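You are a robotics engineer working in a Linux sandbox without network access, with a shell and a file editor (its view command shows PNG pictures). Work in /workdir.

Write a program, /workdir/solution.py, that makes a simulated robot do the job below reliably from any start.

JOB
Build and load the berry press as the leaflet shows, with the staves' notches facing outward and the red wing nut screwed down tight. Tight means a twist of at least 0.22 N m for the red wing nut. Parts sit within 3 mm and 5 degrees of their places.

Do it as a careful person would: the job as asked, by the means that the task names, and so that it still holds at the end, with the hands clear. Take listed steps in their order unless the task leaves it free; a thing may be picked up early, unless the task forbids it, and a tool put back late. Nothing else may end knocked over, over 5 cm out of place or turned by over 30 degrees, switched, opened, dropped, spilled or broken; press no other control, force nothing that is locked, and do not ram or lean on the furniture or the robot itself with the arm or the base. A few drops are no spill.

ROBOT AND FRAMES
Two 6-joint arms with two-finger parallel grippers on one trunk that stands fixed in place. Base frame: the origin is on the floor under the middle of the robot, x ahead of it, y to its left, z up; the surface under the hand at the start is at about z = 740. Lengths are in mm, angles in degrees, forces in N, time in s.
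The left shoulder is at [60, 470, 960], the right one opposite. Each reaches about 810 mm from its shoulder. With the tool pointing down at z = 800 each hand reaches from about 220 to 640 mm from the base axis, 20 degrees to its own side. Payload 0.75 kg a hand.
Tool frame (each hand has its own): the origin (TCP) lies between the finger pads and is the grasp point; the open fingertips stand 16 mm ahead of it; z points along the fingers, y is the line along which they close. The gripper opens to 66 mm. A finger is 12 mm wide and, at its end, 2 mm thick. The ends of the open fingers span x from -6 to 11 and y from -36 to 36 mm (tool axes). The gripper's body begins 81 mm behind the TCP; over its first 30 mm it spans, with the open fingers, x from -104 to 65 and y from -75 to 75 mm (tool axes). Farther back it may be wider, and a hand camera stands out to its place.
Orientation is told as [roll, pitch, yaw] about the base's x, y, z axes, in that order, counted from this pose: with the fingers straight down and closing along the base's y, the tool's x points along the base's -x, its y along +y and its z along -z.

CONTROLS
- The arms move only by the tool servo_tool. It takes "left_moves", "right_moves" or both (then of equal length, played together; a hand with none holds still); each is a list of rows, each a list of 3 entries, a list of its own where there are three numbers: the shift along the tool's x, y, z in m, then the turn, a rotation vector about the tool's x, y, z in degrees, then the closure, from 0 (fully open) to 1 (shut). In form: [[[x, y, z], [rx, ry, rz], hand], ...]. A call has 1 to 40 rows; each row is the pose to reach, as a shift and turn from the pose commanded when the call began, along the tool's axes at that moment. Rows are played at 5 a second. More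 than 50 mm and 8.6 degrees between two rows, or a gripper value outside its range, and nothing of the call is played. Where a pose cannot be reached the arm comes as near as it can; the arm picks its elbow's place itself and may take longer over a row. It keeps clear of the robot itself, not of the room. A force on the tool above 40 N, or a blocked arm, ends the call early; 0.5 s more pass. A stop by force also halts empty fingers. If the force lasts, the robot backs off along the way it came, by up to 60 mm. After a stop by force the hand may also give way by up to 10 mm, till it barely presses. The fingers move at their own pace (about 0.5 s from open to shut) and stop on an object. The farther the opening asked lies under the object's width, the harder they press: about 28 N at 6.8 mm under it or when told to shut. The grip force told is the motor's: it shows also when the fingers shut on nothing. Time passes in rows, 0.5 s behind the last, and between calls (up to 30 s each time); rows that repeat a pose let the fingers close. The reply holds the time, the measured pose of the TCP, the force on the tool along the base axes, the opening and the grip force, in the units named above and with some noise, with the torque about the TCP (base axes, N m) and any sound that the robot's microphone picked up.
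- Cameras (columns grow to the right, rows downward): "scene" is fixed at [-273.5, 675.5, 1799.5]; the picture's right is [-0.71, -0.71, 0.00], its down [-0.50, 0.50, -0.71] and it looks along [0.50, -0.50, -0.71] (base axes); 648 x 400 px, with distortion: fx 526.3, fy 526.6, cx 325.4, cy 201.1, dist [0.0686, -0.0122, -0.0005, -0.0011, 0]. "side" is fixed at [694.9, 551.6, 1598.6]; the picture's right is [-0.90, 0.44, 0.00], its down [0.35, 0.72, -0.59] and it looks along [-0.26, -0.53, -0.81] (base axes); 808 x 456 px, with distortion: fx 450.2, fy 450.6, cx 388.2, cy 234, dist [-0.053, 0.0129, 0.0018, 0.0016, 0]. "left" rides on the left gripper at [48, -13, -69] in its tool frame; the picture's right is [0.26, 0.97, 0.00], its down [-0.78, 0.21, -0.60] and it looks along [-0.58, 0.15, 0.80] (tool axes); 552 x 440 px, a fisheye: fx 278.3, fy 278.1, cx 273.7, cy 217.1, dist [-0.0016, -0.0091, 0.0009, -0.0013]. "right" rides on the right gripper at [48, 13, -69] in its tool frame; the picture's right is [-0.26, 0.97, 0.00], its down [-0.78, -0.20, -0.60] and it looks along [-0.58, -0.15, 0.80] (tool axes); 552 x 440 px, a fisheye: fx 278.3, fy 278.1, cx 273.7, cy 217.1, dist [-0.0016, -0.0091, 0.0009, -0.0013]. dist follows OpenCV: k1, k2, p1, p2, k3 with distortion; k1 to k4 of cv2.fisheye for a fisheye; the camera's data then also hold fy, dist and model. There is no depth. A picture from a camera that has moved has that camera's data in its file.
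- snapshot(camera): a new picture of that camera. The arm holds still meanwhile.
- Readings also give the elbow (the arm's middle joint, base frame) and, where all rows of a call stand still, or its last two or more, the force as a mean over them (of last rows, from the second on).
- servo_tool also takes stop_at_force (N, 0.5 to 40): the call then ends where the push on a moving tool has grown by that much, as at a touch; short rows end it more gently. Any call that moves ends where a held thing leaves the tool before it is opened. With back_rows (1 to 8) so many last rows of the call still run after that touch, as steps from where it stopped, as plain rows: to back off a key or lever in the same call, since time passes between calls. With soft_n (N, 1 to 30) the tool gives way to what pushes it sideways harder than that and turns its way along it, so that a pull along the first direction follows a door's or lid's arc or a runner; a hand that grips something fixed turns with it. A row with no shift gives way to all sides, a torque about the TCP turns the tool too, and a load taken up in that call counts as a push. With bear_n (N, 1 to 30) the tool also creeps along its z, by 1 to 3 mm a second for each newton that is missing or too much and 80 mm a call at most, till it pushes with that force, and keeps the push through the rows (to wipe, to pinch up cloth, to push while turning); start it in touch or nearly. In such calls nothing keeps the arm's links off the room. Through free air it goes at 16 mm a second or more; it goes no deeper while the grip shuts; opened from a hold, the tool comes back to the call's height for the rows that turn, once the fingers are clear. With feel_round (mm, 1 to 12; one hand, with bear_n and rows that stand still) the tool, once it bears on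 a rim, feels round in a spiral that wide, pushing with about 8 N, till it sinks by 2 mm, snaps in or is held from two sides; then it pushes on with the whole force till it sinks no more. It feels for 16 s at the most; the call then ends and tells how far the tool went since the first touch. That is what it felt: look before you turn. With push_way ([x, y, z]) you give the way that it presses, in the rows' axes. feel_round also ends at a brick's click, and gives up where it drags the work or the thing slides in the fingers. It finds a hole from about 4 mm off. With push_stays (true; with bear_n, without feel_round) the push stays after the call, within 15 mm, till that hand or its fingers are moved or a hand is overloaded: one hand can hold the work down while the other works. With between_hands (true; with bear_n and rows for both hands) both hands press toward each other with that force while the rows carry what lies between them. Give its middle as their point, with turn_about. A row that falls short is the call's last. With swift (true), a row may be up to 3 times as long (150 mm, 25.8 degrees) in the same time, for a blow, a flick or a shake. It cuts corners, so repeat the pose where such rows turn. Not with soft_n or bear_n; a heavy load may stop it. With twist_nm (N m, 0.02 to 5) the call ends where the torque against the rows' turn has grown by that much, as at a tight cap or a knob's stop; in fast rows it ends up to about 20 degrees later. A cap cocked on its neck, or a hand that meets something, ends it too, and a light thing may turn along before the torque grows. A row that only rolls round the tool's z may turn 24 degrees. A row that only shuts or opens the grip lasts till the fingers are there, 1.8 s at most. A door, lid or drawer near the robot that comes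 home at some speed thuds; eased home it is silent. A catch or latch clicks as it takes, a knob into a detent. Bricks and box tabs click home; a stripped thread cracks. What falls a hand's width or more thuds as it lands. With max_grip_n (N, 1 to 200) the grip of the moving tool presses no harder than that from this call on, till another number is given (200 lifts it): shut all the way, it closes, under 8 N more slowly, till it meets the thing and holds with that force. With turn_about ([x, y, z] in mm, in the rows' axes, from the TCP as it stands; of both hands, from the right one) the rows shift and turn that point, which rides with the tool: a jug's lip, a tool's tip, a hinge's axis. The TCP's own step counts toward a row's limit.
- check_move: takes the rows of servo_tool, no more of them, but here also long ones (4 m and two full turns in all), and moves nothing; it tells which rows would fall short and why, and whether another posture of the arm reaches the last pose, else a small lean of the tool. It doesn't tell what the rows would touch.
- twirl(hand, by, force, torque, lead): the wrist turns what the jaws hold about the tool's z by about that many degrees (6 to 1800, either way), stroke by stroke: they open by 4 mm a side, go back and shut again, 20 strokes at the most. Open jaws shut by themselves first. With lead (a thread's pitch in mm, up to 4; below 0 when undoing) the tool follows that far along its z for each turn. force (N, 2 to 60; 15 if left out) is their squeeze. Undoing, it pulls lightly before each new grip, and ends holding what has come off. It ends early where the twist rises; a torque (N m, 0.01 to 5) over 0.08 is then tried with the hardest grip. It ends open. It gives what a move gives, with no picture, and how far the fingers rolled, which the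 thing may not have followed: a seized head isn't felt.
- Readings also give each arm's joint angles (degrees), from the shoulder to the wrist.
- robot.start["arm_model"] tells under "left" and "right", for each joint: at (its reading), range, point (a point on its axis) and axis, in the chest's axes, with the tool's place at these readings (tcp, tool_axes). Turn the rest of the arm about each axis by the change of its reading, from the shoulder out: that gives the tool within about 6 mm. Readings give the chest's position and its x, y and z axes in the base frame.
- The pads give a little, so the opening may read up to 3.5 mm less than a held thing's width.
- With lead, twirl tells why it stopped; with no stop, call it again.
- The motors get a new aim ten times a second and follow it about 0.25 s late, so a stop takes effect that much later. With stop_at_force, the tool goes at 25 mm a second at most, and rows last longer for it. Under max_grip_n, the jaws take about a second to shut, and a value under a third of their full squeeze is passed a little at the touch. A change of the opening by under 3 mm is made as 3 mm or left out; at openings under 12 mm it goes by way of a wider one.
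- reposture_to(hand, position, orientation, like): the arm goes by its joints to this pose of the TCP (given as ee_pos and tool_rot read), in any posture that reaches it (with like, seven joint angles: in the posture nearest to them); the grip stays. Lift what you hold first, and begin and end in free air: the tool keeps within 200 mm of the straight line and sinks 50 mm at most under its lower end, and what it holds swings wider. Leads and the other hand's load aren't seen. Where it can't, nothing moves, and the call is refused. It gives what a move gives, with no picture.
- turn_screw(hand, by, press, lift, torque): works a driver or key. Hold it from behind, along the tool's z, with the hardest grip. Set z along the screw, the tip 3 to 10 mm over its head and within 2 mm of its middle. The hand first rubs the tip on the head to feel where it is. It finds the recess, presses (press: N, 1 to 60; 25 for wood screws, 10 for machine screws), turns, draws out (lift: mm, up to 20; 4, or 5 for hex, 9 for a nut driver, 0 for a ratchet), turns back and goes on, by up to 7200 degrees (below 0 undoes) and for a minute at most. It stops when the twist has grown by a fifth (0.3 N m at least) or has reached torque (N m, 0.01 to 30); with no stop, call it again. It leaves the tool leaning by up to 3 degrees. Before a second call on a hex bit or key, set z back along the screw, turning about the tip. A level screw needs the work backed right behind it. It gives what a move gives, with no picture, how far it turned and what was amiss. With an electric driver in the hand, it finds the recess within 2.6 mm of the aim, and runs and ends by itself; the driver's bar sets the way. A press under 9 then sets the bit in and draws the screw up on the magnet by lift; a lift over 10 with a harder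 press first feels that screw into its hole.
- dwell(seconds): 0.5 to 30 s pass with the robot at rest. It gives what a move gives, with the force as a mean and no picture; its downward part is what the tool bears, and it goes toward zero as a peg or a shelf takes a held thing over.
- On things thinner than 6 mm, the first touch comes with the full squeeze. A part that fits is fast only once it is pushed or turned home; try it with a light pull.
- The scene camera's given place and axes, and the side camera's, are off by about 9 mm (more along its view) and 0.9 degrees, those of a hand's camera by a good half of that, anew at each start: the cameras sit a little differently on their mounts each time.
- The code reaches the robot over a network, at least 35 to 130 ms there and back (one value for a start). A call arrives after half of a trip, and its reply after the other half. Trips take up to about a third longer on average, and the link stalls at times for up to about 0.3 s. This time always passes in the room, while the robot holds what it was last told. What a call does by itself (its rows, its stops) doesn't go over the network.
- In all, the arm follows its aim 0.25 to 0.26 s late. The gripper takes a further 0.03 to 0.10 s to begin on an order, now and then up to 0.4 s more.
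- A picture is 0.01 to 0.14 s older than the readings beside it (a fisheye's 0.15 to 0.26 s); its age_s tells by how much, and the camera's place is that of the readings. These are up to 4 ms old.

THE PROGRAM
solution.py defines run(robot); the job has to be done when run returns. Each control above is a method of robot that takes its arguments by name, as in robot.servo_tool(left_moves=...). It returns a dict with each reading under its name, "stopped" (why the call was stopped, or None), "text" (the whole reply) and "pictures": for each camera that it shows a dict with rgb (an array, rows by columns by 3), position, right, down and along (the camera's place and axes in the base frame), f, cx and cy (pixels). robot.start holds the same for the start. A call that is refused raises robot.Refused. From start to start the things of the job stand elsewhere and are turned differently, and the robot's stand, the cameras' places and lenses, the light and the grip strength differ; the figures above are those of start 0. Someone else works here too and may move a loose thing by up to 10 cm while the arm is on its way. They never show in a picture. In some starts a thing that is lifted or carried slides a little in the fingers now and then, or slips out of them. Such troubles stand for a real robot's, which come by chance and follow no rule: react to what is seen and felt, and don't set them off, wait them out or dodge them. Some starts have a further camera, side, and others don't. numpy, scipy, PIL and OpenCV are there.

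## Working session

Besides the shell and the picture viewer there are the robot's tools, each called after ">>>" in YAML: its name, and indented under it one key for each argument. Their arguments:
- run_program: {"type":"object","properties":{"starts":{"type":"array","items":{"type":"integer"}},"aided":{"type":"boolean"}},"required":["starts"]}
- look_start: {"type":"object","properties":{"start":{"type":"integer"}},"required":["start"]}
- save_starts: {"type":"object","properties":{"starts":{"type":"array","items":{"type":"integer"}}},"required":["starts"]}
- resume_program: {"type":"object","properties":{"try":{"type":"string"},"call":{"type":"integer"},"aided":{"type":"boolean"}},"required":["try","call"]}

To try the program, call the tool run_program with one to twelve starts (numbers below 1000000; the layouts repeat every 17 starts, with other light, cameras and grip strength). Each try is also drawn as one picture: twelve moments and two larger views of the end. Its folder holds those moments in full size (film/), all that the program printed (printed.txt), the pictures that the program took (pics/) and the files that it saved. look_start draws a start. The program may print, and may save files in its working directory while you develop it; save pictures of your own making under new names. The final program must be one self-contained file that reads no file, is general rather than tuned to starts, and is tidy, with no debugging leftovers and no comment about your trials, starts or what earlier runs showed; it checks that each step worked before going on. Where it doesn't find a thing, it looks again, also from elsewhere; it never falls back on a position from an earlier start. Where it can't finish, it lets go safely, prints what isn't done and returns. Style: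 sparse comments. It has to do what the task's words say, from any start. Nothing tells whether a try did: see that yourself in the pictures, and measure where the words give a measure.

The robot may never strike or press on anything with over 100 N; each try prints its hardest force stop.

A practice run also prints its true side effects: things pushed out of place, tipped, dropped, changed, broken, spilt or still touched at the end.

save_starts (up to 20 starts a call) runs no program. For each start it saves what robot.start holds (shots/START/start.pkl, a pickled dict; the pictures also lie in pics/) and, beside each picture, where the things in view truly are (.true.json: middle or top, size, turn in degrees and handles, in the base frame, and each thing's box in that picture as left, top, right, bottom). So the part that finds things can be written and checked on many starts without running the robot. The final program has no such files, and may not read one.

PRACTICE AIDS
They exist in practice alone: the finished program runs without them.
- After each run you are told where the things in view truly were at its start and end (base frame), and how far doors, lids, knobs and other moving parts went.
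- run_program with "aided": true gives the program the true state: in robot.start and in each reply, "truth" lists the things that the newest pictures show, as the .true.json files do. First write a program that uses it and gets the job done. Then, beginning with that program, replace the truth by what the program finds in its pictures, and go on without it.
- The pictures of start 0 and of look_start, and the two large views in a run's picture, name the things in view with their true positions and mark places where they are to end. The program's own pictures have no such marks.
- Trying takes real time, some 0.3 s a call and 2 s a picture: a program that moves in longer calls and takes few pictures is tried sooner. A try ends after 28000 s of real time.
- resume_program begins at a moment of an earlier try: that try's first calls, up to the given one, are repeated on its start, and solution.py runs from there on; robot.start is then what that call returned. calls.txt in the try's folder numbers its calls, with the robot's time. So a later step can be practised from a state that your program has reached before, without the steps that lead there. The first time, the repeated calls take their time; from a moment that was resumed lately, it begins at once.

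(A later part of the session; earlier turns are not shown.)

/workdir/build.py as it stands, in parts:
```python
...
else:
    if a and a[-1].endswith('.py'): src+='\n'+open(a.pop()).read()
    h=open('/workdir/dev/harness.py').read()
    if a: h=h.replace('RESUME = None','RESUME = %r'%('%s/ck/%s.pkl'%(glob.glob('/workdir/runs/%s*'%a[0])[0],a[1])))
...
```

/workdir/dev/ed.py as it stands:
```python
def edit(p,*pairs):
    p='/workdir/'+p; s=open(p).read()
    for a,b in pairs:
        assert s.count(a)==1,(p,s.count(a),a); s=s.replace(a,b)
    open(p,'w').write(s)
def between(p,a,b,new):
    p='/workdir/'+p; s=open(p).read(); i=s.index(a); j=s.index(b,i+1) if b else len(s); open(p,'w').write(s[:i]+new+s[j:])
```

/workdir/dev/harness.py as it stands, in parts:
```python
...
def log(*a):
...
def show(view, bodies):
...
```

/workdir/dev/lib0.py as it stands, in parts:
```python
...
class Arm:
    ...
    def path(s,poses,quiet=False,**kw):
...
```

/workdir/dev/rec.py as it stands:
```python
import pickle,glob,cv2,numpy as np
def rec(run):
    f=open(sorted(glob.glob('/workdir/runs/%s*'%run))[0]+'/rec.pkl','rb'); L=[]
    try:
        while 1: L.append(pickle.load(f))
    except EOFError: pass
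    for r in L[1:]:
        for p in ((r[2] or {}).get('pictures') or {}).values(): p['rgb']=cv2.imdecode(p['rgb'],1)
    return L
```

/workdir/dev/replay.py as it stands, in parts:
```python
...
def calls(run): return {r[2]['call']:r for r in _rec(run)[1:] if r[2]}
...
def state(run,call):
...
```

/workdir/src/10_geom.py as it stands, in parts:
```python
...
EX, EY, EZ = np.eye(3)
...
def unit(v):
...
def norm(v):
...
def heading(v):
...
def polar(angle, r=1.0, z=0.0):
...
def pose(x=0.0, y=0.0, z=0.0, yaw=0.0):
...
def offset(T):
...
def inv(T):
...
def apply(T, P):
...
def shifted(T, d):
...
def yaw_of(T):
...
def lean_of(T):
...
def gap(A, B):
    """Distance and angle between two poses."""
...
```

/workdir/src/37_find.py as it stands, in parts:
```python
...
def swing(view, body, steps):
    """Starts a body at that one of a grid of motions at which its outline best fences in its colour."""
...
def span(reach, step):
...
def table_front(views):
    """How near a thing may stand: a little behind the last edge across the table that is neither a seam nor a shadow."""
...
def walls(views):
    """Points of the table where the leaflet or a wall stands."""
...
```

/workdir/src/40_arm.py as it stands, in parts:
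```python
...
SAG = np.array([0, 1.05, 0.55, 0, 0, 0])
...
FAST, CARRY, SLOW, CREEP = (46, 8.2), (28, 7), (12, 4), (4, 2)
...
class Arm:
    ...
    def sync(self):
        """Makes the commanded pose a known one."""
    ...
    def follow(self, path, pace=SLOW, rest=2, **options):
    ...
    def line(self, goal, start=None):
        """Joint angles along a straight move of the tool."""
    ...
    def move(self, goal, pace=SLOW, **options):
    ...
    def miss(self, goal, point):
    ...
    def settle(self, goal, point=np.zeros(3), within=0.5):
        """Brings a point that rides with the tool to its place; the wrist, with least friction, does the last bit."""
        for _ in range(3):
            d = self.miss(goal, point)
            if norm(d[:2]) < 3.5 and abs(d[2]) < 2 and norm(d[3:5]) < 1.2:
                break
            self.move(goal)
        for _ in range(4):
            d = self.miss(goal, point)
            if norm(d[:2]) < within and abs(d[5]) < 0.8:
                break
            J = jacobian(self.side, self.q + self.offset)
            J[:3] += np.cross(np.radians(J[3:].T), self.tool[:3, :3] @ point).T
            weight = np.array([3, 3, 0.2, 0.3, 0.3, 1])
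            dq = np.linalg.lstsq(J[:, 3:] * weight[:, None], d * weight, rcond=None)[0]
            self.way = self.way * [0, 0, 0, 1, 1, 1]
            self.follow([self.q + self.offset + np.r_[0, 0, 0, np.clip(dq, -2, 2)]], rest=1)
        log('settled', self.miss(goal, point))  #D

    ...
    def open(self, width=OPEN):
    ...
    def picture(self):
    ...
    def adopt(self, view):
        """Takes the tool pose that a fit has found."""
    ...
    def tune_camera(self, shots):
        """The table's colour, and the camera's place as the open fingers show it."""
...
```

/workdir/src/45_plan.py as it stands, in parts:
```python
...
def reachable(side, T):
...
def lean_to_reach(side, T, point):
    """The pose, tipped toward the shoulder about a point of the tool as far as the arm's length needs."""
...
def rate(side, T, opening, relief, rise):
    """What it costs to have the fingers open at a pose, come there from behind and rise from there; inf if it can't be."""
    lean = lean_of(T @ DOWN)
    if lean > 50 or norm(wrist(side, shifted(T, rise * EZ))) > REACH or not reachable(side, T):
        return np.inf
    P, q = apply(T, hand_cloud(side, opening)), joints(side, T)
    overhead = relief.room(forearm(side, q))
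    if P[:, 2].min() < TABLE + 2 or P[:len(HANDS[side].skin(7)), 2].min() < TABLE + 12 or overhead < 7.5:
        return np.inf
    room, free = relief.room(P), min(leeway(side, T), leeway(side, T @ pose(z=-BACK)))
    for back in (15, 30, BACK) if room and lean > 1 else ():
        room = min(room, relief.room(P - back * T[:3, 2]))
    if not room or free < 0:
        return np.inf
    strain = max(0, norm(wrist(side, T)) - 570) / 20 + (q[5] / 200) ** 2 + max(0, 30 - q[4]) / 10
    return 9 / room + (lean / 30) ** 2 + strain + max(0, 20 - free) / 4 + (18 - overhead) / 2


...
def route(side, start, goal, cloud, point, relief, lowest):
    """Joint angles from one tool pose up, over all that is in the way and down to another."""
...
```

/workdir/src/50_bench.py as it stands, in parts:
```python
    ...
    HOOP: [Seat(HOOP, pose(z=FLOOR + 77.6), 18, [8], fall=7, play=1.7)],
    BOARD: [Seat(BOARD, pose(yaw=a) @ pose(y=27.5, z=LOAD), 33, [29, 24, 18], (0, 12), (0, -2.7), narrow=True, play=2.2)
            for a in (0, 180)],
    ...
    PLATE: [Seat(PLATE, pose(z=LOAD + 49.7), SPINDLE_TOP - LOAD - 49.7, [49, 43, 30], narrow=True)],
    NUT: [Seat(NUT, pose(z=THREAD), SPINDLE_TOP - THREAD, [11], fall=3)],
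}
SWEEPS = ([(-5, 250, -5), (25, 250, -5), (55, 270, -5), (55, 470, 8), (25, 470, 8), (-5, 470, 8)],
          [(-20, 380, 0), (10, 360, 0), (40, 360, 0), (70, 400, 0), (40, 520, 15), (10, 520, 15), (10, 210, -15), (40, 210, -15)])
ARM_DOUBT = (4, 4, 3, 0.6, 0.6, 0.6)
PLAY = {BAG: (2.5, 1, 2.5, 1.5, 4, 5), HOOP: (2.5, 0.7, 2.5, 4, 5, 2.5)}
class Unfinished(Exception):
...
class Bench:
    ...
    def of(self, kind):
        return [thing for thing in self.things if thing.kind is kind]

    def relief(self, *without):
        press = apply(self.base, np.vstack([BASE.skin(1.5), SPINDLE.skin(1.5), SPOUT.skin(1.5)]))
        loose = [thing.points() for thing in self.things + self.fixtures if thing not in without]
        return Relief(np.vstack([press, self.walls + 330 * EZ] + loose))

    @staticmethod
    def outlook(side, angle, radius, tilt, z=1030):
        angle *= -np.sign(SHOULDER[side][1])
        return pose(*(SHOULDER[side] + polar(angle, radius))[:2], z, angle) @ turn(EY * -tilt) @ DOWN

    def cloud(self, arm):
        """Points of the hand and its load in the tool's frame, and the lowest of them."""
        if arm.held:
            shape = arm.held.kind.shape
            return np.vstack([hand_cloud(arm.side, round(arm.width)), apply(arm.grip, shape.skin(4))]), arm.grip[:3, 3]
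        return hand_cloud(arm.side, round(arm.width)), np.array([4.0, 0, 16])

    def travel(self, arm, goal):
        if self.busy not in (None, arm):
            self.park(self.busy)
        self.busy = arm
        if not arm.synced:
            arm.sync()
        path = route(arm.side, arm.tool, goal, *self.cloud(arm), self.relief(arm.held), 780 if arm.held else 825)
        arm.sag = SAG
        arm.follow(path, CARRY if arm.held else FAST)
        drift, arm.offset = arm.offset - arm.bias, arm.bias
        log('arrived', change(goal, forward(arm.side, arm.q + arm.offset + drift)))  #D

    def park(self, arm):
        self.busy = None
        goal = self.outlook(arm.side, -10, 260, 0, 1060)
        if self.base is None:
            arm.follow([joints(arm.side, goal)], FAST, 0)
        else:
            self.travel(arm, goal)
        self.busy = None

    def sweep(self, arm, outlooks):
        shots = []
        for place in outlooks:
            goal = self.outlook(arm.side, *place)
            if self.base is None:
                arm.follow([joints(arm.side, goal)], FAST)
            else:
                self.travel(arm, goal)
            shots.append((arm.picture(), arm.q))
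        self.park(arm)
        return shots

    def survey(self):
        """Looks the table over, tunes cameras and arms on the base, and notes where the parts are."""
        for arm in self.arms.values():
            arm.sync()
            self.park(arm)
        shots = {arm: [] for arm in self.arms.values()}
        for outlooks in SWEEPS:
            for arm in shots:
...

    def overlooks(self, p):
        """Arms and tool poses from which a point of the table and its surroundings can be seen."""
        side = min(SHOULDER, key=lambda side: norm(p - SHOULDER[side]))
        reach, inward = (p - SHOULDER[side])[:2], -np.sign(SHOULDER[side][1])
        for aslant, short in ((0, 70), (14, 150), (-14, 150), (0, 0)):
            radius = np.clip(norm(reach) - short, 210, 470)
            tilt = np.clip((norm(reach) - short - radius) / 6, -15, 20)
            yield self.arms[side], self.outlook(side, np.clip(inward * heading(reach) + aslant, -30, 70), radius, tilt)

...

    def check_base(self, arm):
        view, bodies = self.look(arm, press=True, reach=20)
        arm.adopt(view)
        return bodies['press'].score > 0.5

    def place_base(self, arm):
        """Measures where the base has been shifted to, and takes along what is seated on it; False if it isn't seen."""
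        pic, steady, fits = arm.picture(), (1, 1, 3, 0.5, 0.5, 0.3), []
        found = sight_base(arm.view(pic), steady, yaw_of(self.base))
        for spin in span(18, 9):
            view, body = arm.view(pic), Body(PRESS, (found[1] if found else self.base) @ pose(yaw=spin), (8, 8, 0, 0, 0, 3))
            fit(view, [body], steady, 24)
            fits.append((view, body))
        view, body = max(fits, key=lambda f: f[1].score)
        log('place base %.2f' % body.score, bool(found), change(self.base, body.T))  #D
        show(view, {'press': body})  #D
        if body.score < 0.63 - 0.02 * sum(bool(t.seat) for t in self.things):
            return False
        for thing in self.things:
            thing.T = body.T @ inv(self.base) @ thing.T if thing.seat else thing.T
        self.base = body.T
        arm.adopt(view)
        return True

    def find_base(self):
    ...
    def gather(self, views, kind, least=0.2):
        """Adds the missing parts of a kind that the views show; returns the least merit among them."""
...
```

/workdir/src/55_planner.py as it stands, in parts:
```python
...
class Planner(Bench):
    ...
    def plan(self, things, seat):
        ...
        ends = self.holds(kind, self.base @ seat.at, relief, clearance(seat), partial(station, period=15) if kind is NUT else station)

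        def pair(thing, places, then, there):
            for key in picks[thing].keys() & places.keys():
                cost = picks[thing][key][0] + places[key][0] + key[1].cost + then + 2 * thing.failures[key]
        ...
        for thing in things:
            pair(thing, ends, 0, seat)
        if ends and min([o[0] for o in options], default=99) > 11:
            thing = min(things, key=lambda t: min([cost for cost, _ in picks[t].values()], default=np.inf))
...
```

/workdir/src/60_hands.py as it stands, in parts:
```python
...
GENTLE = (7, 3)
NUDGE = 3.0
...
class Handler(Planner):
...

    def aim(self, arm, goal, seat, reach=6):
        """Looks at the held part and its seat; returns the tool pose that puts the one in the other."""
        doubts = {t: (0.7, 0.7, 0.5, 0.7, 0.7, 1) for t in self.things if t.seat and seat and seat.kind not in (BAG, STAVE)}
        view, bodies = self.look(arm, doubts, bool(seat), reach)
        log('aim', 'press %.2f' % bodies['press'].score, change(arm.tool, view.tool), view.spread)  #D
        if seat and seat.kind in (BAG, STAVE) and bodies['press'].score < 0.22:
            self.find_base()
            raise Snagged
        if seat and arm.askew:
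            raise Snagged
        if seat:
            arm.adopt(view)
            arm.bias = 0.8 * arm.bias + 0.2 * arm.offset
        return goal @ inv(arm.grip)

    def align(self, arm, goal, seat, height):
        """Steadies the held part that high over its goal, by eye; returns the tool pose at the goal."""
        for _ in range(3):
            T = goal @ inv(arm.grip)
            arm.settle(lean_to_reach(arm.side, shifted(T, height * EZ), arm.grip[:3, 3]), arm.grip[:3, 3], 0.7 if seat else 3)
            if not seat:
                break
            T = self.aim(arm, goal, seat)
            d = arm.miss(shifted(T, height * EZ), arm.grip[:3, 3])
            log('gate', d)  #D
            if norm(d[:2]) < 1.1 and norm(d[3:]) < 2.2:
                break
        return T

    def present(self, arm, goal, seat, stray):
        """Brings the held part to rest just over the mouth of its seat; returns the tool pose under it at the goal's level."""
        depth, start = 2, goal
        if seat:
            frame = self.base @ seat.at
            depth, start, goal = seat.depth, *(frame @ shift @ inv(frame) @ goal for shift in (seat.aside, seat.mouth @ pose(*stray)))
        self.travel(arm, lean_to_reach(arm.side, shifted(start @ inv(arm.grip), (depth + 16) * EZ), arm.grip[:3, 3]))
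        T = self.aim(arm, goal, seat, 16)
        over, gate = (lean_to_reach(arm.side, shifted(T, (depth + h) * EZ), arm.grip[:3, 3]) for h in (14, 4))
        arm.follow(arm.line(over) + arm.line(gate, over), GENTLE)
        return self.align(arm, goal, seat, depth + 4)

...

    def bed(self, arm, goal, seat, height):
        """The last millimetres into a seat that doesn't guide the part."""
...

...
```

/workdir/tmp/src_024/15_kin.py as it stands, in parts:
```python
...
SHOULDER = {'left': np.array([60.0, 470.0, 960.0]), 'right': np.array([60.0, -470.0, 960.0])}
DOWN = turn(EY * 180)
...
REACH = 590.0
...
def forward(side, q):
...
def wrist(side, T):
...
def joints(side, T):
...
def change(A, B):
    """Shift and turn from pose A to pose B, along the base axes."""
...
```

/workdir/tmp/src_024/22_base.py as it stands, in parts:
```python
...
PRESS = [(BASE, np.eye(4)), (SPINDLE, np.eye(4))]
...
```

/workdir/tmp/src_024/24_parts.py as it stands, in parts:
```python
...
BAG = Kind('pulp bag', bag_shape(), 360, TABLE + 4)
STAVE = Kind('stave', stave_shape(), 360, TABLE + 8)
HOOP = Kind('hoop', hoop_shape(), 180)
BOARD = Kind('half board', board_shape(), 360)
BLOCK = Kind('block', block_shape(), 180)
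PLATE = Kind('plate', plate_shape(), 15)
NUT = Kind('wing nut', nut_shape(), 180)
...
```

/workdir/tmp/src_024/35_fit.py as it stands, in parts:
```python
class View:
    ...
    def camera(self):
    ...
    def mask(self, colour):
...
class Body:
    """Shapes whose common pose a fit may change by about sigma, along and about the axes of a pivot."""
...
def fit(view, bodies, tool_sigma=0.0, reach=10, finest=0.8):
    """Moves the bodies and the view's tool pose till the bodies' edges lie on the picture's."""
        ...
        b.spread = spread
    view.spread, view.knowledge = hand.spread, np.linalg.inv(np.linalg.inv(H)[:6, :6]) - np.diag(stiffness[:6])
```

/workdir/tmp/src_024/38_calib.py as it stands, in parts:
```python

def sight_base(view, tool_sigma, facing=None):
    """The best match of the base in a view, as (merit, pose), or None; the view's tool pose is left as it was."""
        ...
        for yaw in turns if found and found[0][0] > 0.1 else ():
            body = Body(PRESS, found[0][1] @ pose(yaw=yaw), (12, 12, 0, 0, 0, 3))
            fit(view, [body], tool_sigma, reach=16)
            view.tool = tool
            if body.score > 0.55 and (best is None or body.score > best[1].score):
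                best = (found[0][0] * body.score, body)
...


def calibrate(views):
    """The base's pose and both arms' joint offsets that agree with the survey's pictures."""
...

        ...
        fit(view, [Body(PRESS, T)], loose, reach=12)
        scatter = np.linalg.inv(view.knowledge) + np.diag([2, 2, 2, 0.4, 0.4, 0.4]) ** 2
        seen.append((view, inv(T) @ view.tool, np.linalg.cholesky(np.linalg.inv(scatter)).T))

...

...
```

```bash
cd /workdir; rm -rf tmp/src_025; cp -r src tmp/src_025; cat > tmp/e1.py <<'E'
import sys; sys.path.insert(0,'/workdir/dev')
from ed import *
edit('src/40_arm.py',
('''        """Brings a point that rides with the tool to its place; the wrist, with least friction, does the last bit."""
''','''        """Brings a point that rides with the tool to its place."""
'''),
('''            self.move(goal)
        for _ in range(4):
''','''            self.move(goal)
        self.steer(goal, point, within)

    def steer(self, goal, point, within):
        """Takes out what the point is off sideways, by the wrist, which has the least friction."""
        for _ in range(4):
'''))
edit('src/35_fit.py',
('''    view.spread, view.knowledge = hand.spread,''','''    view.score = sum(b.matched for b in watched if not b.held) / sum([1] + [b.count for b in watched if not b.held])
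    view.spread, view.knowledge = hand.spread,'''))
edit('src/38_calib.py',('scatter = np.linalg.inv(view.knowledge)','scatter = 9 * np.linalg.inv(view.knowledge)'))
edit('src/45_plan.py',
('''    lean = lean_of(T @ DOWN)
    if lean > 50 or norm(wrist(side, shifted(T, rise * EZ))) > REACH or not reachable(side, T):
''','''    lean, stretch = lean_of(T @ DOWN), norm(wrist(side, shifted(T, rise * EZ)))
    if lean > 65 or stretch > REACH or not reachable(side, T):
'''),
('max(0, norm(wrist(side, T)) - 570) / 20','max(0, stretch - 562) / 14'))
edit('src/50_bench.py',
('(0, 12), (0, -2.7), narrow=True','(0, 12), (0, -1.6), narrow=True'),
('[11], fall=3)','[11], narrow=True, fall=3)'),
('''        path = route(arm.side, arm.tool, goal, *self.cloud(arm), self.relief(arm.held), 780 if arm.held else 825)
        arm.sag = SAG
        arm.follow(path, CARRY if arm.held else FAST)
        drift, arm.offset = arm.offset - arm.bias, arm.bias
        log('arrived', change(goal, forward(arm.side, arm.q + arm.offset + drift)))  #D
''','''        path = route(arm.side, arm.tool, goal, *self.cloud(arm), self.relief(arm.held), 780 if arm.held else 825)
        arm.sag = SAG
        arm.follow(path + np.linspace(0, arm.offset - arm.bias, len(path)), CARRY if arm.held else FAST)
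        arm.offset = arm.bias
        log('arrived', change(goal, arm.tool))  #D
'''))
between('src/50_bench.py','    def sweep(self','    def overlooks','''    def sweep(self, arm, goals):
        shots = []
        for goal in goals:
            if self.base is None:
                arm.follow([joints(arm.side, goal)], FAST)
            else:
                self.travel(arm, goal)
            shots.append((arm.picture(), arm.q))
        self.park(arm)
        return shots

    def closeups(self, side):
        """Tool poses from which an arm sees the base from as near as it can."""
        for aslant in (-25, 25):
            yaw = heading(self.base[:3, 3] - SHOULDER[side]) + aslant
            reach = (self.base[:3, 3] - polar(yaw, 110) - SHOULDER[side]) * [1, 1, 0]
            p = SHOULDER[side] + unit(reach) * min(norm(reach), 590)
            yield lean_to_reach(side, pose(*p[:2], 985, yaw) @ DOWN, np.zeros(3))

    def tune_arms(self, shots):
        base, offsets = calibrate([arm.view(*shot) for arm in shots for shot in shots[arm]])
        if base is not None:
            self.base = base
            for arm in shots:
                arm.offset = arm.bias = offsets[arm.side]
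            log('base', offset(base), offsets)  #D

    def survey(self):
        """Looks the table over, tunes cameras and arms on the base, and notes where the parts are."""
        for arm in self.arms.values():
            arm.sync()
            self.park(arm)
        shots = {arm: [] for arm in self.arms.values()}
        for places in SWEEPS:
            for arm in shots:
                shots[arm] += self.sweep(arm, [self.outlook(arm.side, *place) for place in places])
                arm.tune_camera(shots[arm])
            self.tune_arms(shots)
            if self.base is None:
                continue
            for arm in shots:
                shots[arm] += self.sweep(arm, self.closeups(arm.side))
            self.tune_arms(shots)
            views = [arm.view(*shot) for arm in shots for shot in shots[arm]]
            self.front, self.walls, self.things, self.fixtures = table_front(views), walls(views), [], []
            log('front', self.front)  #D
            if min([self.gather(views, kind) for kind in (HOOP, STAVE, BAG, NUT, PLATE, BLOCK, BOARD)]) > 0.3:
                break
        if self.base is None:
            raise Unfinished('the press base was not found')

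''')
between('src/50_bench.py','    @staticmethod\n    def feel_grip',None,'''    @staticmethod
    def feel_grip(arm, view):
        """Measures how the part sits in the fingers: much as before, unless the picture speaks against that."""
        play = np.array(PLAY.get(arm.held.kind, (2.5, 0.7, 2.5, 1.5, 5, 2.5)))
        droop, twist = (span(2 * s, 2) if s > 3 else [0] for s in play[3::2])
        kept, slid = (Body(arm.held.kind.parts, arm.grip, share * play, held=True, pivot=arm.grasp.pads) for share in (0.25, 1))
        swing(view, slid, [span(6, 2), [0], span(6, 2), droop, span(12, 1.5), twist])
        fit(view, [slid], reach=6)
        fit(view, [kept], reach=3)
        log('grip %.2f %.2f' % (kept.score, slid.score), (slid if slid.score > kept.score + 0.03 else kept).d)  #D
        arm.grip = slid.T if slid.score > kept.score + 0.03 else kept.T

    def look(self, arm, doubts=None, press=False, reach=14, view=None):
        """Fits the press and the doubted things to a picture, and to a new one the held part; returns the view and the bodies."""
        fresh, view, doubts = not view, view or arm.view(), doubts or {}
        near = {'oak': 'tan' if press or arm.held else 'glossy oak', 'berry': 'pale berry', 'walnut': 'pale walnut'}
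        view.masks.update({colour: view.mask(shade) for colour, shade in near.items()})
        if arm.held and fresh:
            self.feel_grip(arm, view)
        bodies = {'press': Body(PRESS, self.base, seen=press)}
        for thing in self.things:
            if thing is arm.held:
                bodies[thing] = Body(thing.kind.parts, arm.grip, held=True)
            elif norm(thing.T[:3, 3] - view.camera[:3, 3]) < 330 or thing in doubts:
                middle = pose(*apply(thing.T, thing.kind.middle), yaw_of(thing.T))
                bodies[thing] = Body(thing.kind.parts, thing.T, doubts.get(thing, 0), pivot=middle, seen=thing in doubts)
        fit(view, list(bodies.values()), ARM_DOUBT, reach)
        show(view, bodies)  #D
        return view, bodies

    def register(self, arm, doubts=None, reach=16):
        """Measures where the hand is over the press, searching round the expected place; False if the press isn't there."""
        views = [self.look(arm, doubts, True, reach)[0]]
        for shift in sorted(product(span(24, 12), span(24, 12), [0]), key=norm):
            if views[-1].score > 0.43:
                break
            view = arm.view(views[0].pic)
            view.tool = shifted(view.tool, shift)
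            views.append(self.look(arm, doubts, True, 16, view)[0])
        view = max(views, key=lambda view: view.score)
        log('aim %.2f' % view.score, 'TRIES %d' % len(views) if len(views) > 1 else '', change(arm.tool, view.tool))  #D
        if view.score > 0.33:
            arm.adopt(view)
        return view.score > 0.33
''')
edit('src/50_bench.py',('''    def check_base(self, arm):
        view, bodies = self.look(arm, press=True, reach=20)
        arm.adopt(view)
        return bodies['press'].score > 0.5

''','''    def check_base(self, arm):
        view, bodies = self.look(arm, press=True, reach=20)
        if view.score > 0.5:
            arm.adopt(view)
        return view.score > 0.5

'''))
between('src/60_hands.py','    def aim(self','    def bed(self','''    def aim(self, arm, goal, seat, reach=6):
        """Looks at the held part and its seat; returns the tool pose that puts the one in the other."""
        if not seat:
            self.look(arm)
            return goal @ inv(arm.grip)
        doubts = {t: (0.7, 0.7, 0.5, 0.7, 0.7, 1) for t in self.things if t.seat and seat.kind not in (BAG, STAVE)}
        if not self.register(arm, doubts, reach):
            self.find_base()
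            raise Snagged
        arm.bias = 0.8 * arm.bias + 0.2 * arm.offset
        if arm.askew:
            raise Snagged
        return goal @ inv(arm.grip)

    def align(self, arm, goal, seat, height):
        """Steadies the held part that high over its goal, by eye; returns the tool pose at the goal."""
        for _ in range(3):
            T = goal @ inv(arm.grip)
            arm.settle(lean_to_reach(arm.side, shifted(T, height * EZ), arm.grip[:3, 3]), arm.grip[:3, 3], 0.7 if seat else 3)
            if not seat:
                break
            T = self.aim(arm, goal, seat)
            d = arm.miss(shifted(T, height * EZ), arm.grip[:3, 3])
            log('gate', d)  #D
            if norm(d[:2]) < 1.1 and norm(d[3:]) < 2.2:
                break
        return T

    def present(self, arm, goal, seat, stray):
        """Brings the held part to rest just over the mouth of its seat; returns the tool pose under it at the goal's level."""
        depth, start, gate = 2, goal, 4
        if seat:
            frame, gate = self.base @ seat.at, 8 if seat.narrow else 4
            depth, start, goal = seat.depth, *(frame @ shift @ inv(frame) @ goal for shift in (seat.aside, seat.mouth @ pose(*stray)))
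        self.travel(arm, lean_to_reach(arm.side, shifted(start @ inv(arm.grip), (depth + 16) * EZ), arm.grip[:3, 3]))
        T = self.aim(arm, goal, seat, 16)
        over, low = (lean_to_reach(arm.side, shifted(T, (depth + h) * EZ), arm.grip[:3, 3]) for h in (14, gate))
        arm.follow(arm.line(over) + arm.line(low, over), GENTLE)
        return self.align(arm, goal, seat, depth + gate)

    @staticmethod
    def sink(arm, T, height, most=np.inf):
        """Lowers the held part straight down to that height over its goal; returns the height it has reached."""
        arm.move(shifted(arm.tool, max(arm.miss(T, arm.grip[:3, 3])[2] + height, -most) * EZ), CREEP, rest=1)
        log('sunk to', height, arm.miss(T, arm.grip[:3, 3]), arm.force)  #D
        return -arm.miss(T, arm.grip[:3, 3])[2]

    def creep(self, arm, T, height):
        """Lowers the held part in small steps, and keeps it on its line."""
        for _ in range(int((-arm.miss(T, arm.grip[:3, 3])[2] - height) / 3) + 2):
            reached = self.sink(arm, T, height, 3)
            if reached < height + 1:
                break
            arm.steer(shifted(T, reached * EZ), arm.grip[:3, 3], 0.7)

    def lower(self, arm, goal, seat, stray):
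        """Takes the held part down to its goal."""
        if seat and seat.play and max(gap(arm.tool @ arm.grip, goal)) < 12:
            return self.bed(arm, goal, seat, NUDGE)
        T, grip = self.present(arm, goal, seat, stray), arm.grip
        if not seat:
            if not any(self.sink(arm, T, -2) < limit for limit in (1.5, 12)):
                raise Snagged
            return
        if seat.narrow:
            self.creep(arm, T, seat.depth - 1)
        for height in seat.stages:
            reached = self.sink(arm, T, height)
            if reached > height + 7:
                raise Snagged
            if seat.narrow:
                self.look(arm)
                if gap(grip, arm.grip)[1] > 5:
                    raise Snagged
            if seat.narrow and seat.play:
                arm.steer(shifted(T, reached * EZ), arm.grip[:3, 3], 0.9)
        if seat.play and not seat.fall:
            self.bed(arm, goal, seat, min(seat.stages) - 1)
        elif not any(self.sink(arm, T, seat.fall - 2) < seat.fall + limit for limit in (1.5, 4.5)):
            raise Snagged

''')
edit('src/60_hands.py',("T, grip = self.present(arm, goal, seat, stray), arm.grip\n","T = self.present(arm, goal, seat, stray)\n        grip = arm.grip\n"))
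edit('src/55_planner.py',("if ends and min([o[0] for o in options], default=99) > 11:","if ends and min([o[0] for o in options], default=99) > (8 if seat.narrow else 11):"))
E
python3 tmp/e1.py && python3 build.py && python3 dev/names.py; cat dev/plantest.py | head -30
```

```text
2104 lines
undefined ['.__dict__', '.passed']
unused ['EX', 'camera_pose', 'persistent_id', 'persistent_load', 'reducer_override']
"""plantest.py [v] layouts...  dry planner; scenes cached in tmp/scenes"""
import data
from replay import *
import replay,time
VERB=len(sys.argv)>2 and sys.argv[1]=='v'
if not VERB: replay.log=lambda *a:0
def keep(b,n):
    os.makedirs('/workdir/tmp/scenes',exist_ok=True); name=lambda k:[n for n,v in globals().items() if v is k][0]
    pickle.dump((b.base,b.front,b.walls,[(name(t.kind),t.T) for t in b.things],[(name(t.kind),t.T) for t in b.fixtures]),open('/workdir/tmp/scenes/%d.pkl'%n,'wb'))
def scene(n):
    b=Builder(Fake); f='/workdir/tmp/scenes/%d.pkl'%n
    if not os.path.exists(f):
        V,B,Bt=data.calviews(n); b.base=B; b.front,b.walls=table_front(V),walls(V)
        for k in (HOOP, STAVE, BAG, NUT, PLATE, BLOCK, BOARD): b.gather(V,k)
        keep(b,n)
    b.base,b.front,b.walls,th,fx=pickle.load(open(f,'rb')); b.things,b.fixtures=[[Thing(globals()[k],T) for k,T in L] for L in (th,fx)]
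    return b
def dry(b,n):
    t0=time.time(); a=b.awkwardness(b.base[:3,3]); cl=[]
    for _ in range(6):
        side,s,h=b.better_place()
        if s is None: break
        if h: m=b.clearing(h[0],s); cl.append(h[0].kind.name); h[0].T=m[4]
        else: b.base=shifted(b.base,s); cl.append('%s%d'%(side[0],norm(s)))
    o=['%d %s awk %.1f>%.1f D %d/%d'%(n,cl,a,b.awkwardness(b.base[:3,3]),*[norm((b.base[:3,3]-x)[:2]) for x in SHOULDER.values()])]
    for kind,seats in SEATS.items():
        seats = sorted(seats, key=lambda s: -norm((b.base @ s.at)[:3, 3] - SHOULDER['left'])); o.append('|'+kind.name[-5:])
        for k,seat in enumerate(seats):
            for _ in range(4):
                if any(t.seat is seat for t in b.things): break
```

```bash
cd /workdir; cat > tmp/e2.py <<'E'
import sys; sys.path.insert(0,'/workdir/dev')
from ed import *
edit('src/38_calib.py',('def sight_base(view, tool_sigma, facing=None):','def sight_base(view, tool_sigma, facing=None, parts=PRESS):'),
('body = Body(PRESS, found[0][1] @ pose(yaw=yaw)','body = Body(parts, found[0][1] @ pose(yaw=yaw)'),
('if body.score > 0.55 and','if body.score > (0.55 if parts == PRESS else 0.4) and'))
E
cd dev; cat > ax.py <<'E'
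from replay import *
import replay,sys,re,collections
replay.log=lambda *a:None
for run in sys.argv[1:]:
    d=sorted(glob.glob('/workdir/runs/%s*'%run))[0]; S=collections.defaultdict(list)
    for l in open(d+'/log.txt'):
        m=re.match(r'\[(\d+) \d+\] aim press (\S+)',l)
        if m and float(m[2])>0:
            b=state(run,int(m[1])); arm=b.arm; k=arm.held.kind
            if k in (BAG,STAVE): S[k.name].append(float(m[2])); continue
            v,_=b.look(arm,{t: (0.7, 0.7, 0.5, 0.7, 0.7, 1) for t in b.things if t.seat},True,16,arm.view()); S[k.name].append(v.score)
    print(run,{k:'%.2f-%.2f'%(min(v),max(v)) for k,v in S.items()},flush=True); calls.cache_clear()
E
(timeout 550 python3 ax.py 025_start44 025_start46 024_start34 &  timeout 550 python3 ax.py 024_start35 024_start36 024_start38; wait)
```

```text
024_start35 {'pulp bag': '0.49-0.59', 'stave': '0.29-0.62', 'hoop': '0.42-0.57', 'half board': '0.52-0.59', 'block': '0.54-0.63', 'plate': '0.53-0.54', 'wing nut': '0.59-0.63'}
025_start44 {'pulp bag': '0.68-0.74', 'stave': '0.49-0.69', 'hoop': '0.56-0.60', 'half board': '0.49-0.62', 'block': '0.56-0.60', 'plate': '0.45-0.49', 'wing nut': '0.51-0.55'}
024_start36 {'pulp bag': '0.68-0.74', 'stave': '0.48-0.73', 'hoop': '0.66-0.68', 'half board': '0.57-0.65', 'block': '0.55-0.65', 'plate': '0.55-0.57', 'wing nut': '0.56-0.58'}
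024_start38 {'pulp bag': '0.69-0.75', 'stave': '0.53-0.75', 'hoop': '0.61-0.62', 'half board': '0.50-0.65', 'block': '0.50-0.60', 'plate': '0.52-0.54', 'wing nut': '0.56-0.59'}
025_start46 {'pulp bag': '0.50-0.73', 'stave': '0.50-0.72', 'hoop': '0.64-0.66', 'half board': '0.56-0.63', 'block': '0.59-0.64', 'plate': '0.56-0.57', 'wing nut': '0.57-0.59'}
024_start34 {'pulp bag': '0.65-0.73', 'stave': '0.46-0.68', 'hoop': '0.56-0.56', 'half board': '0.45-0.62', 'block': '0.56-0.64', 'plate': '0.58-0.60', 'wing nut': '0.57-0.58'}
```

```bash
cd /workdir; cat > tmp/e2.py <<'E'
import sys; sys.path.insert(0,'/workdir/dev')
from ed import *
edit('src/50_bench.py',
('''        found = sight_base(arm.view(pic), steady, yaw_of(self.base))
''','''        found = sight_base(arm.view(pic), steady, yaw_of(self.base))
        load = [(t.kind.shape, inv(self.base) @ t.T) for t in self.things if t.seat]
'''),
('Body(PRESS, (found[1] if found else self.base)','Body(PRESS + load, (found[1] if found else self.base)'),
('0.63 - 0.02 * sum(bool(t.seat) for t in self.things):','(0.42 if load else 0.63):'),
('''        views = [self.look(arm, doubts, True, reach)[0]]
''','''        views = [self.look(arm, doubts, True, reach)[0]]
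'''),
('''        view = max(views, key=lambda view: view.score)
''','''        views[0].score += 0.1
        view = max(views, key=lambda view: view.score)
'''),
("log('aim %.2f' % view.score,","log('aim %.2f' % (view.score - 0.1 * (view is views[0])),"))
E
python3 tmp/e2.py && python3 build.py && cd dev && (timeout 500 python3 plantest.py 0 1 2 3 4 5 7 8 & timeout 500 python3 plantest.py 9 10 11 12 13 14 15 16; wait) | cut -c1-260
```

```text
2106 lines
9 ['l40'] awk 105.3>7.0 D 494/721 |p bag l24 l24 |stave l12 l12 l0 l0 l0 l0 l0 l0 l12 l12 |hoop l0 |board r0> l12 r0> l12 |block r12> l0 r24> l12 |plate r12> l0 |g nut r0> l0 31s
0 ['l70'] awk 105.6>2.0 D 489/601 |p bag r24 r24 |stave l12 l0 l0 l0 l0 l0 l0 l0 l12 l12 |hoop l0 |board r12> l35 r24 |block r12 r24 |plate r24 |g nut r24 33s
10 ['hoop', 'l119'] awk 105.8>4.0 D 492/633 |p bag r24 r24 |stave l12 l0 l0 l0 l0 l0 l0 l0 l0 l12 |hoop l0 |board r12> l12 r24 |block r24 r40> l0 |plate r35 |g nut r35 29s
1 ['block', 'l170'] awk 106.5>7.0 D 488/692 |p bag r40 r35 |stave l12T> l0 l12T> l0 l12T> l0 l24T> l0 l24T> l0 l0 l0 l0 l0 l12 |hoop l0 |board r12> l24 r12> l24 |block l12 r12> l0 |plate r45 |g nut r45 43s
11 ['l20'] awk 105.1>7.0 D 494/700 |p bag r0> l24 r0> l12 |stave l12 l12 l0 l0 l0 l0 l0 l0 l0 l12 |hoop l0 |board r0> l12 r0> l12 |block l35 r24> l12 |plate r45 |g nut r45 22s
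2 ['l20'] awk 105.1>7.0 D 492/762 |p bag l24 l35 |stave l12 l0 l0 l0 l0 l0 l0 l0 l0 l0 |hoop l0 |board r12> l12 r12> l12 |block r24> l0 r35> l0 |plate r12> l0 |g nut r12> l0 30s
12 ['l70'] awk 105.7>4.2 D 495/636 |p bag r24 r24 |stave l12T> l12 l12 l0 l0 l0 l0 l12 l0 l35 l24 |hoop l0 |board r12> l12 r24 |block l0 r24> l0 |plate r35 |g nut r35 30s
3 ['l120'] awk 105.3>1.8 D 507/567 |p bag r24 r35 |stave l12 l12 l12 l0 l12 l12 l24 l24 l35 l45 |hoop l0 |board r24 r24 |block r12 r40 |plate r24 |g nut r12 19s
13 ['block', 'l130'] awk 106.1>7.0 D 493/715 |p bag l35 r0> l24 |stave l12 l12 l0 l0 l0 l0 l0 l0 l0 l0 |hoop l0 |board r40 r12> l24 |block l0 r35> l0 |plate r35> l0 |g nut r12> l0 39s
4 ['l60'] awk 105.5>7.0 D 488/733 |p bag l24 l24 |stave l12 l0 l0 l0 l0 l0 l0 l0 l0 l0 |hoop l0 |board r0> l12 r0> l12 |block r24> l0 r24> l0 |plate r0> l0 |g nut r24> l0 29s
14 ['l30', 'r100'] awk 105.2>0.1 D 493/571 |p bag r12 r24 |stave l12 l12 l0 l0 l0 l0 l0 l0 l0 l0 |hoop l0 |board r24 r12 |block r12 r24> l24 |plate r12 |g nut r12 21s
5 [] awk 7.0>7.0 D 446/715 |p bag l12 l24 |stave l0 l0 l0 l0 l0 l0 l0 l0 l0 l0 |hoop l0 |board r12> l24 r0> l24 |block r45 r12> l0 |plate r35> l0 |g nut r12> l24 29s
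15 ['l30'] awk 105.2>6.0 D 492/666 |p bag r35 r35 |stave l0 l0 l0 l0 l0 l0 l0 l0 l0 l12 |hoop l0 |board r35> l12 r35 |block l24 r45 |plate r40 |g nut r35 31s
7 ['hoop', 'l100'] awk 105.0>0.0 D 494/564 |p bag r24 r24> l12 |stave l0 l0 l0 l0 l0 l0 l0 l0 l0 l0 |hoop l0 |board r24 r12 |block r12 l35 |plate r12 |g nut r24 21s
16 ['l90'] awk 105.2>0.0 D 491/560 |p bag r24 r24> l12 |stave l12 l0 l0 l0 l0 l0 l0 l0 l0 l0 |hoop l0 |board r24 r12 |block r0 l35> r12 |plate r12 |g nut r12 23s
8 ['l30'] awk 105.2>7.0 D 493/737 |p bag l35 l24 |stave l0 l0 l0 l0 l0 l0 l0 l12 l0 l12 |hoop l0 |board r0> l12 r0> l12 |block r35> l0 l40> l12 |plate r12> l0 |g nut r12> l0 31s
```

```bash
cd /workdir; python3 build.py; python3 dev/names.py
```

```text
2106 lines
undefined ['.__dict__', '.passed']
unused ['EX', 'camera_pose', 'persistent_id', 'persistent_load', 'reducer_override']
```

>>> run_program:
  starts: [48,49,50,51,52,53]
  aided: true

```text
start 48: the program ran to its end; ended at 1429 s after 916 calls; force stops 0; side effects: none; picture: runs/026_start48/film.png
truly, at the start (base frame, mm): press base middle [401.0, 84.0, 848.0], turned -88.0 degrees; oak stave middle [481.0, 442.0, 795.0], turned -82.0 degrees; oak stave middle [488.0, 399.0, 795.0], turned -82.0 degrees; oak stave middle [494.0, 355.0, 795.0], turned -82.0 degrees; oak stave middle [500.0, 311.0, 795.0], turned -82.0 degrees; oak stave middle [506.0, 268.0, 795.0], turned -82.0 degrees; oak stave middle [541.0, 450.0, 795.0], turned -82.0 degrees; oak stave middle [547.0, 407.0, 795.0], turned -82.0 degrees; oak stave middle [553.0, 363.0, 795.0], turned -82.0 degrees; oak stave middle [559.0, 320.0, 795.0], turned -82.0 degrees; oak stave middle [565.0, 276.0, 795.0], turned -82.0 degrees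; green hoop middle [324.0, 322.0, 748.0], turned -78.0 degrees; pulp bag middle [363.0, -147.0, 775.0], turned -87.0 degrees; half board middle [402.0, -283.0, 760.0], turned -159.0 degrees; press block middle [569.0, -48.0, 758.0], turned -19.0 degrees; pulp bag middle [293.0, -151.0, 775.0], turned 93.0 degrees
truly, at the end (base frame, mm): press base middle [379.0, 104.0, 848.0], turned -87.0 degrees; oak stave middle [451.0, 108.0, 837.0], turned 93.0 degrees; oak stave middle [404.0, 165.0, 837.0], turned 165.0 degrees; oak stave middle [335.0, 139.0, 837.0], turned -123.0 degrees; oak stave middle [339.0, 66.0, 837.0], turned -51.0 degrees; oak stave middle [440.0, 71.0, 837.0], turned 55.0 degrees; oak stave middle [409.0, 46.0, 837.0], turned 21.0 degrees; oak stave middle [437.0, 144.0, 837.0], turned 129.0 degrees; oak stave middle [365.0, 164.0, 837.0], turned -160.0 degrees; oak stave middle [325.0, 101.0, 837.0], turned -87.0 degrees; oak stave middle [371.0, 44.0, 837.0], turned -15.0 degrees; green hoop middle [387.0, 104.0, 875.0], turned -87.0 degrees; pulp bag middle [358.0, 104.0, 821.0], turned 92.0 degrees; half board middle [417.0, 108.0, 872.0], turned -87.0 degrees; press block middle [386.0, 128.0, 884.0], turned 92.0 degrees; pulp bag middle [419.0, 106.0, 821.0], turned -87.0 degrees

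start 49: the program ran to its end; ended at 1190 s after 799 calls; force stops 1, the hardest at 40 N; side effects: none; picture: runs/026_start49/film.png
truly, at the start (base frame, mm): press base middle [403.0, 82.0, 848.0], turned -97.0 degrees; oak stave middle [558.0, 468.0, 795.0], turned -100.0 degrees; oak stave middle [551.0, 424.0, 795.0], turned -100.0 degrees; oak stave middle [543.0, 381.0, 795.0], turned -100.0 degrees; oak stave middle [536.0, 338.0, 795.0], turned -100.0 degrees; oak stave middle [529.0, 294.0, 795.0], turned -100.0 degrees; oak stave middle [617.0, 458.0, 795.0], turned -100.0 degrees; oak stave middle [610.0, 414.0, 795.0], turned -100.0 degrees; oak stave middle [603.0, 371.0, 795.0], turned -100.0 degrees; oak stave middle [595.0, 328.0, 795.0], turned -100.0 degrees; oak stave middle [588.0, 284.0, 795.0], turned -100.0 degrees; green hoop middle [348.0, 427.0, 748.0], turned -87.0 degrees; pulp bag middle [399.0, -123.0, 775.0], turned -93.0 degrees; half board middle [286.0, -281.0, 760.0], turned -82.0 degrees; press block middle [652.0, -106.0, 758.0], turned -173.0 degrees; pulp bag middle [329.0, -120.0, 775.0], turned 87.0 degrees
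truly, at the end (base frame, mm): press base middle [380.0, 102.0, 848.0], turned -97.0 degrees; oak stave middle [400.0, 40.0, 837.0], turned 11.0 degrees; oak stave middle [451.0, 92.0, 837.0], turned 82.0 degrees; oak stave middle [444.0, 131.0, 837.0], turned 119.0 degrees; oak stave middle [362.0, 44.0, 837.0], turned -25.0 degrees; oak stave middle [434.0, 58.0, 837.0], turned 47.0 degrees; oak stave middle [342.0, 144.0, 837.0], turned -132.0 degrees; oak stave middle [326.0, 108.0, 838.0], turned -97.0 degrees; oak stave middle [333.0, 70.0, 837.0], turned -61.0 degrees; oak stave middle [415.0, 158.0, 837.0], turned 154.0 degrees; oak stave middle [377.0, 162.0, 838.0], turned -169.0 degrees; green hoop middle [388.0, 103.0, 875.0], turned -97.0 degrees; pulp bag middle [417.0, 97.0, 821.0], turned -96.0 degrees; half board middle [417.0, 98.0, 872.0], turned -97.0 degrees; press block middle [392.0, 126.0, 884.0], turned -98.0 degrees; pulp bag middle [358.0, 104.0, 821.0], turned 83.0 degrees
Not finished: the plate could not be put down

start 50: the program ran to its end; ended at 1561 s after 1050 calls; force stops 0; side effects: none; picture: runs/026_start50/film.png
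truly, at the start (base frame, mm): press base middle [341.0, -31.0, 848.0], turned -89.0 degrees; oak stave middle [484.0, 341.0, 795.0], turned -122.0 degrees; oak stave middle [461.0, 304.0, 795.0], turned -122.0 degrees; oak stave middle [437.0, 266.0, 795.0], turned -122.0 degrees; oak stave middle [414.0, 229.0, 795.0], turned -122.0 degrees; oak stave middle [391.0, 191.0, 795.0], turned -122.0 degrees; oak stave middle [535.0, 310.0, 795.0], turned -122.0 degrees; oak stave middle [512.0, 272.0, 795.0], turned -122.0 degrees; oak stave middle [489.0, 235.0, 795.0], turned -122.0 degrees; oak stave middle [466.0, 197.0, 795.0], turned -122.0 degrees; oak stave middle [442.0, 160.0, 795.0], turned -122.0 degrees; green hoop middle [247.0, 248.0, 748.0], turned -104.0 degrees; pulp bag middle [299.0, -260.0, 775.0], turned -93.0 degrees; half board middle [238.0, -477.0, 760.0], turned -73.0 degrees; press block middle [443.0, -427.0, 758.0], turned 111.0 degrees; pulp bag middle [229.0, -256.0, 775.0], turned 87.0 degrees
truly, at the end (base frame, mm): press base middle [290.0, 41.0, 848.0], turned -89.0 degrees; oak stave middle [319.0, -18.0, 837.0], turned 19.0 degrees; oak stave middle [349.0, 80.0, 837.0], turned 128.0 degrees; oak stave middle [278.0, 101.0, 837.0], turned -162.0 degrees; oak stave middle [249.0, 3.0, 837.0], turned -54.0 degrees; oak stave middle [350.0, 6.0, 837.0], turned 55.0 degrees; oak stave middle [361.0, 42.0, 837.0], turned 91.0 degrees; oak stave middle [317.0, 101.0, 837.0], turned 163.0 degrees; oak stave middle [247.0, 78.0, 837.0], turned -124.0 degrees; oak stave middle [236.0, 41.0, 837.0], turned -88.0 degrees; oak stave middle [281.0, -19.0, 837.0], turned -16.0 degrees; green hoop middle [298.0, 40.0, 875.0], turned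 -88.0 degrees; pulp bag middle [328.0, 42.0, 821.0], turned -88.0 degrees; half board middle [327.0, 42.0, 872.0], turned -89.0 degrees; press block middle [300.0, 20.0, 884.0], turned -88.0 degrees; pulp bag middle [270.0, 39.0, 821.0], turned 91.0 degrees

start 51: the program ran to its end; ended at 1282 s after 790 calls; force stops 0; side effects: none; picture: runs/026_start51/film.png
truly, at the start (base frame, mm): press base middle [372.0, 18.0, 848.0], turned -84.0 degrees; oak stave middle [458.0, 373.0, 795.0], turned -63.0 degrees; oak stave middle [479.0, 334.0, 795.0], turned -63.0 degrees; oak stave middle [499.0, 295.0, 795.0], turned -63.0 degrees; oak stave middle [519.0, 255.0, 795.0], turned -63.0 degrees; oak stave middle [539.0, 216.0, 795.0], turned -63.0 degrees; oak stave middle [512.0, 400.0, 795.0], turned -63.0 degrees; oak stave middle [532.0, 361.0, 795.0], turned -63.0 degrees; oak stave middle [552.0, 322.0, 795.0], turned -63.0 degrees; oak stave middle [572.0, 283.0, 795.0], turned -63.0 degrees; oak stave middle [592.0, 244.0, 795.0], turned -63.0 degrees; green hoop middle [291.0, 272.0, 748.0], turned -82.0 degrees; pulp bag middle [336.0, -188.0, 775.0], turned -89.0 degrees; half board middle [301.0, -461.0, 760.0], turned -73.0 degrees; press block middle [383.0, -319.0, 758.0], turned 79.0 degrees; pulp bag middle [266.0, -189.0, 775.0], turned 91.0 degrees
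truly, at the end (base frame, mm): press base middle [322.0, 66.0, 848.0], turned -83.0 degrees; oak stave middle [268.0, 59.0, 837.0], turned -83.0 degrees; oak stave middle [284.0, 24.0, 837.0], turned -47.0 degrees; oak stave middle [318.0, 5.0, 837.0], turned -11.0 degrees; oak stave middle [385.0, 36.0, 837.0], turned 61.0 degrees; oak stave middle [356.0, 10.0, 837.0], turned 24.0 degrees; oak stave middle [392.0, 74.0, 837.0], turned 97.0 degrees; oak stave middle [376.0, 110.0, 837.0], turned 132.0 degrees; oak stave middle [342.0, 128.0, 837.0], turned 169.0 degrees; oak stave middle [275.0, 97.0, 837.0], turned -119.0 degrees; oak stave middle [303.0, 124.0, 837.0], turned -155.0 degrees; green hoop middle [330.0, 68.0, 875.0], turned -83.0 degrees; pulp bag middle [300.0, 64.0, 821.0], turned 98.0 degrees; half board middle [302.0, 64.0, 872.0], turned 97.0 degrees; press block middle [333.0, 41.0, 884.0], turned -84.0 degrees; pulp bag middle [360.0, 69.0, 821.0], turned -82.0 degrees

start 52: the program ran to its end; ended at 1424 s after 877 calls; force stops 1, the hardest at 40 N; side effects: none; picture: runs/026_start52/film.png
truly, at the start (base frame, mm): press base middle [545.0, 54.0, 848.0], turned -100.0 degrees; oak stave middle [613.0, 442.0, 795.0], turned -110.0 degrees; oak stave middle [598.0, 400.0, 795.0], turned -110.0 degrees; oak stave middle [583.0, 359.0, 795.0], turned -110.0 degrees; oak stave middle [569.0, 317.0, 795.0], turned -110.0 degrees; oak stave middle [554.0, 276.0, 795.0], turned -110.0 degrees; oak stave middle [669.0, 421.0, 795.0], turned -110.0 degrees; oak stave middle [655.0, 380.0, 795.0], turned -110.0 degrees; oak stave middle [640.0, 339.0, 795.0], turned -110.0 degrees; oak stave middle [625.0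, 297.0, 795.0], turned -110.0 degrees; oak stave middle [610.0, 256.0, 795.0], turned -110.0 degrees; green hoop middle [414.0, 346.0, 748.0], turned 104.0 degrees; pulp bag middle [446.0, -154.0, 775.0], turned -82.0 degrees; half board middle [366.0, -307.0, 760.0], turned -89.0 degrees; press block middle [603.0, -326.0, 758.0], turned 108.0 degrees; pulp bag middle [377.0, -164.0, 775.0], turned 98.0 degrees
truly, at the end (base frame, mm): press base middle [395.0, 137.0, 848.0], turned -98.0 degrees; oak stave middle [358.0, 180.0, 837.0], turned -134.0 degrees; oak stave middle [341.0, 145.0, 837.0], turned -98.0 degrees; oak stave middle [432.0, 192.0, 837.0], turned 154.0 degrees; oak stave middle [393.0, 197.0, 838.0], turned -171.0 degrees; oak stave middle [348.0, 107.0, 837.0], turned -63.0 degrees; oak stave middle [376.0, 80.0, 837.0], turned -26.0 degrees; oak stave middle [460.0, 166.0, 837.0], turned 118.0 degrees; oak stave middle [414.0, 74.0, 837.0], turned 9.0 degrees; oak stave middle [466.0, 127.0, 837.0], turned 82.0 degrees; oak stave middle [448.0, 92.0, 837.0], turned 45.0 degrees; green hoop middle [403.0, 138.0, 875.0], turned 83.0 degrees; pulp bag middle [374.0, 138.0, 821.0], turned 81.0 degrees; half board middle [431.0, 133.0, 872.0], turned -98.0 degrees; press block middle [407.0, 160.0, 884.0], turned 82.0 degrees; pulp bag middle [433.0, 132.0, 821.0], turned -95.0 degrees

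start 53: the program ran to its end; ended at 1508 s after 958 calls; force stops 0; side effects: none; picture: runs/026_start53/film.png
truly, at the start (base frame, mm): press base middle [453.0, 164.0, 848.0], turned -84.0 degrees; oak stave middle [494.0, 549.0, 795.0], turned -91.0 degrees; oak stave middle [493.0, 505.0, 795.0], turned -91.0 degrees; oak stave middle [492.0, 461.0, 795.0], turned -91.0 degrees; oak stave middle [491.0, 417.0, 795.0], turned -91.0 degrees; oak stave middle [490.0, 373.0, 795.0], turned -91.0 degrees; oak stave middle [554.0, 548.0, 795.0], turned -91.0 degrees; oak stave middle [553.0, 504.0, 795.0], turned -91.0 degrees; oak stave middle [552.0, 460.0, 795.0], turned -91.0 degrees; oak stave middle [551.0, 416.0, 795.0], turned -91.0 degrees; oak stave middle [550.0, 372.0, 795.0], turned -91.0 degrees; green hoop middle [336.0, 445.0, 748.0], turned -89.0 degrees; pulp bag middle [336.0, -64.0, 775.0], turned -104.0 degrees; half board middle [371.0, -217.0, 760.0], turned -83.0 degrees; press block middle [484.0, 3.0, 758.0], turned 132.0 degrees; pulp bag middle [268.0, -47.0, 775.0], turned 76.0 degrees
truly, at the end (base frame, mm): press base middle [439.0, 174.0, 848.0], turned -83.0 degrees; oak stave middle [473.0, 118.0, 837.0], turned 24.0 degrees; oak stave middle [493.0, 218.0, 837.0], turned 134.0 degrees; oak stave middle [420.0, 232.0, 837.0], turned -156.0 degrees; oak stave middle [401.0, 133.0, 837.0], turned -47.0 degrees; oak stave middle [502.0, 144.0, 837.0], turned 60.0 degrees; oak stave middle [509.0, 182.0, 837.0], turned 97.0 degrees; oak stave middle [459.0, 236.0, 837.0], turned 169.0 degrees; oak stave middle [392.0, 205.0, 837.0], turned -119.0 degrees; oak stave middle [385.0, 167.0, 837.0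], turned -83.0 degrees; oak stave middle [435.0, 114.0, 837.0], turned -11.0 degrees; green hoop middle [448.0, 177.0, 875.0], turned -83.0 degrees; pulp bag middle [477.0, 180.0, 821.0], turned -83.0 degrees; half board middle [474.0, 177.0, 872.0], turned -82.0 degrees; press block middle [449.0, 150.0, 884.0], turned 96.0 degrees; pulp bag middle [419.0, 169.0, 821.0], turned 97.0 degrees
```

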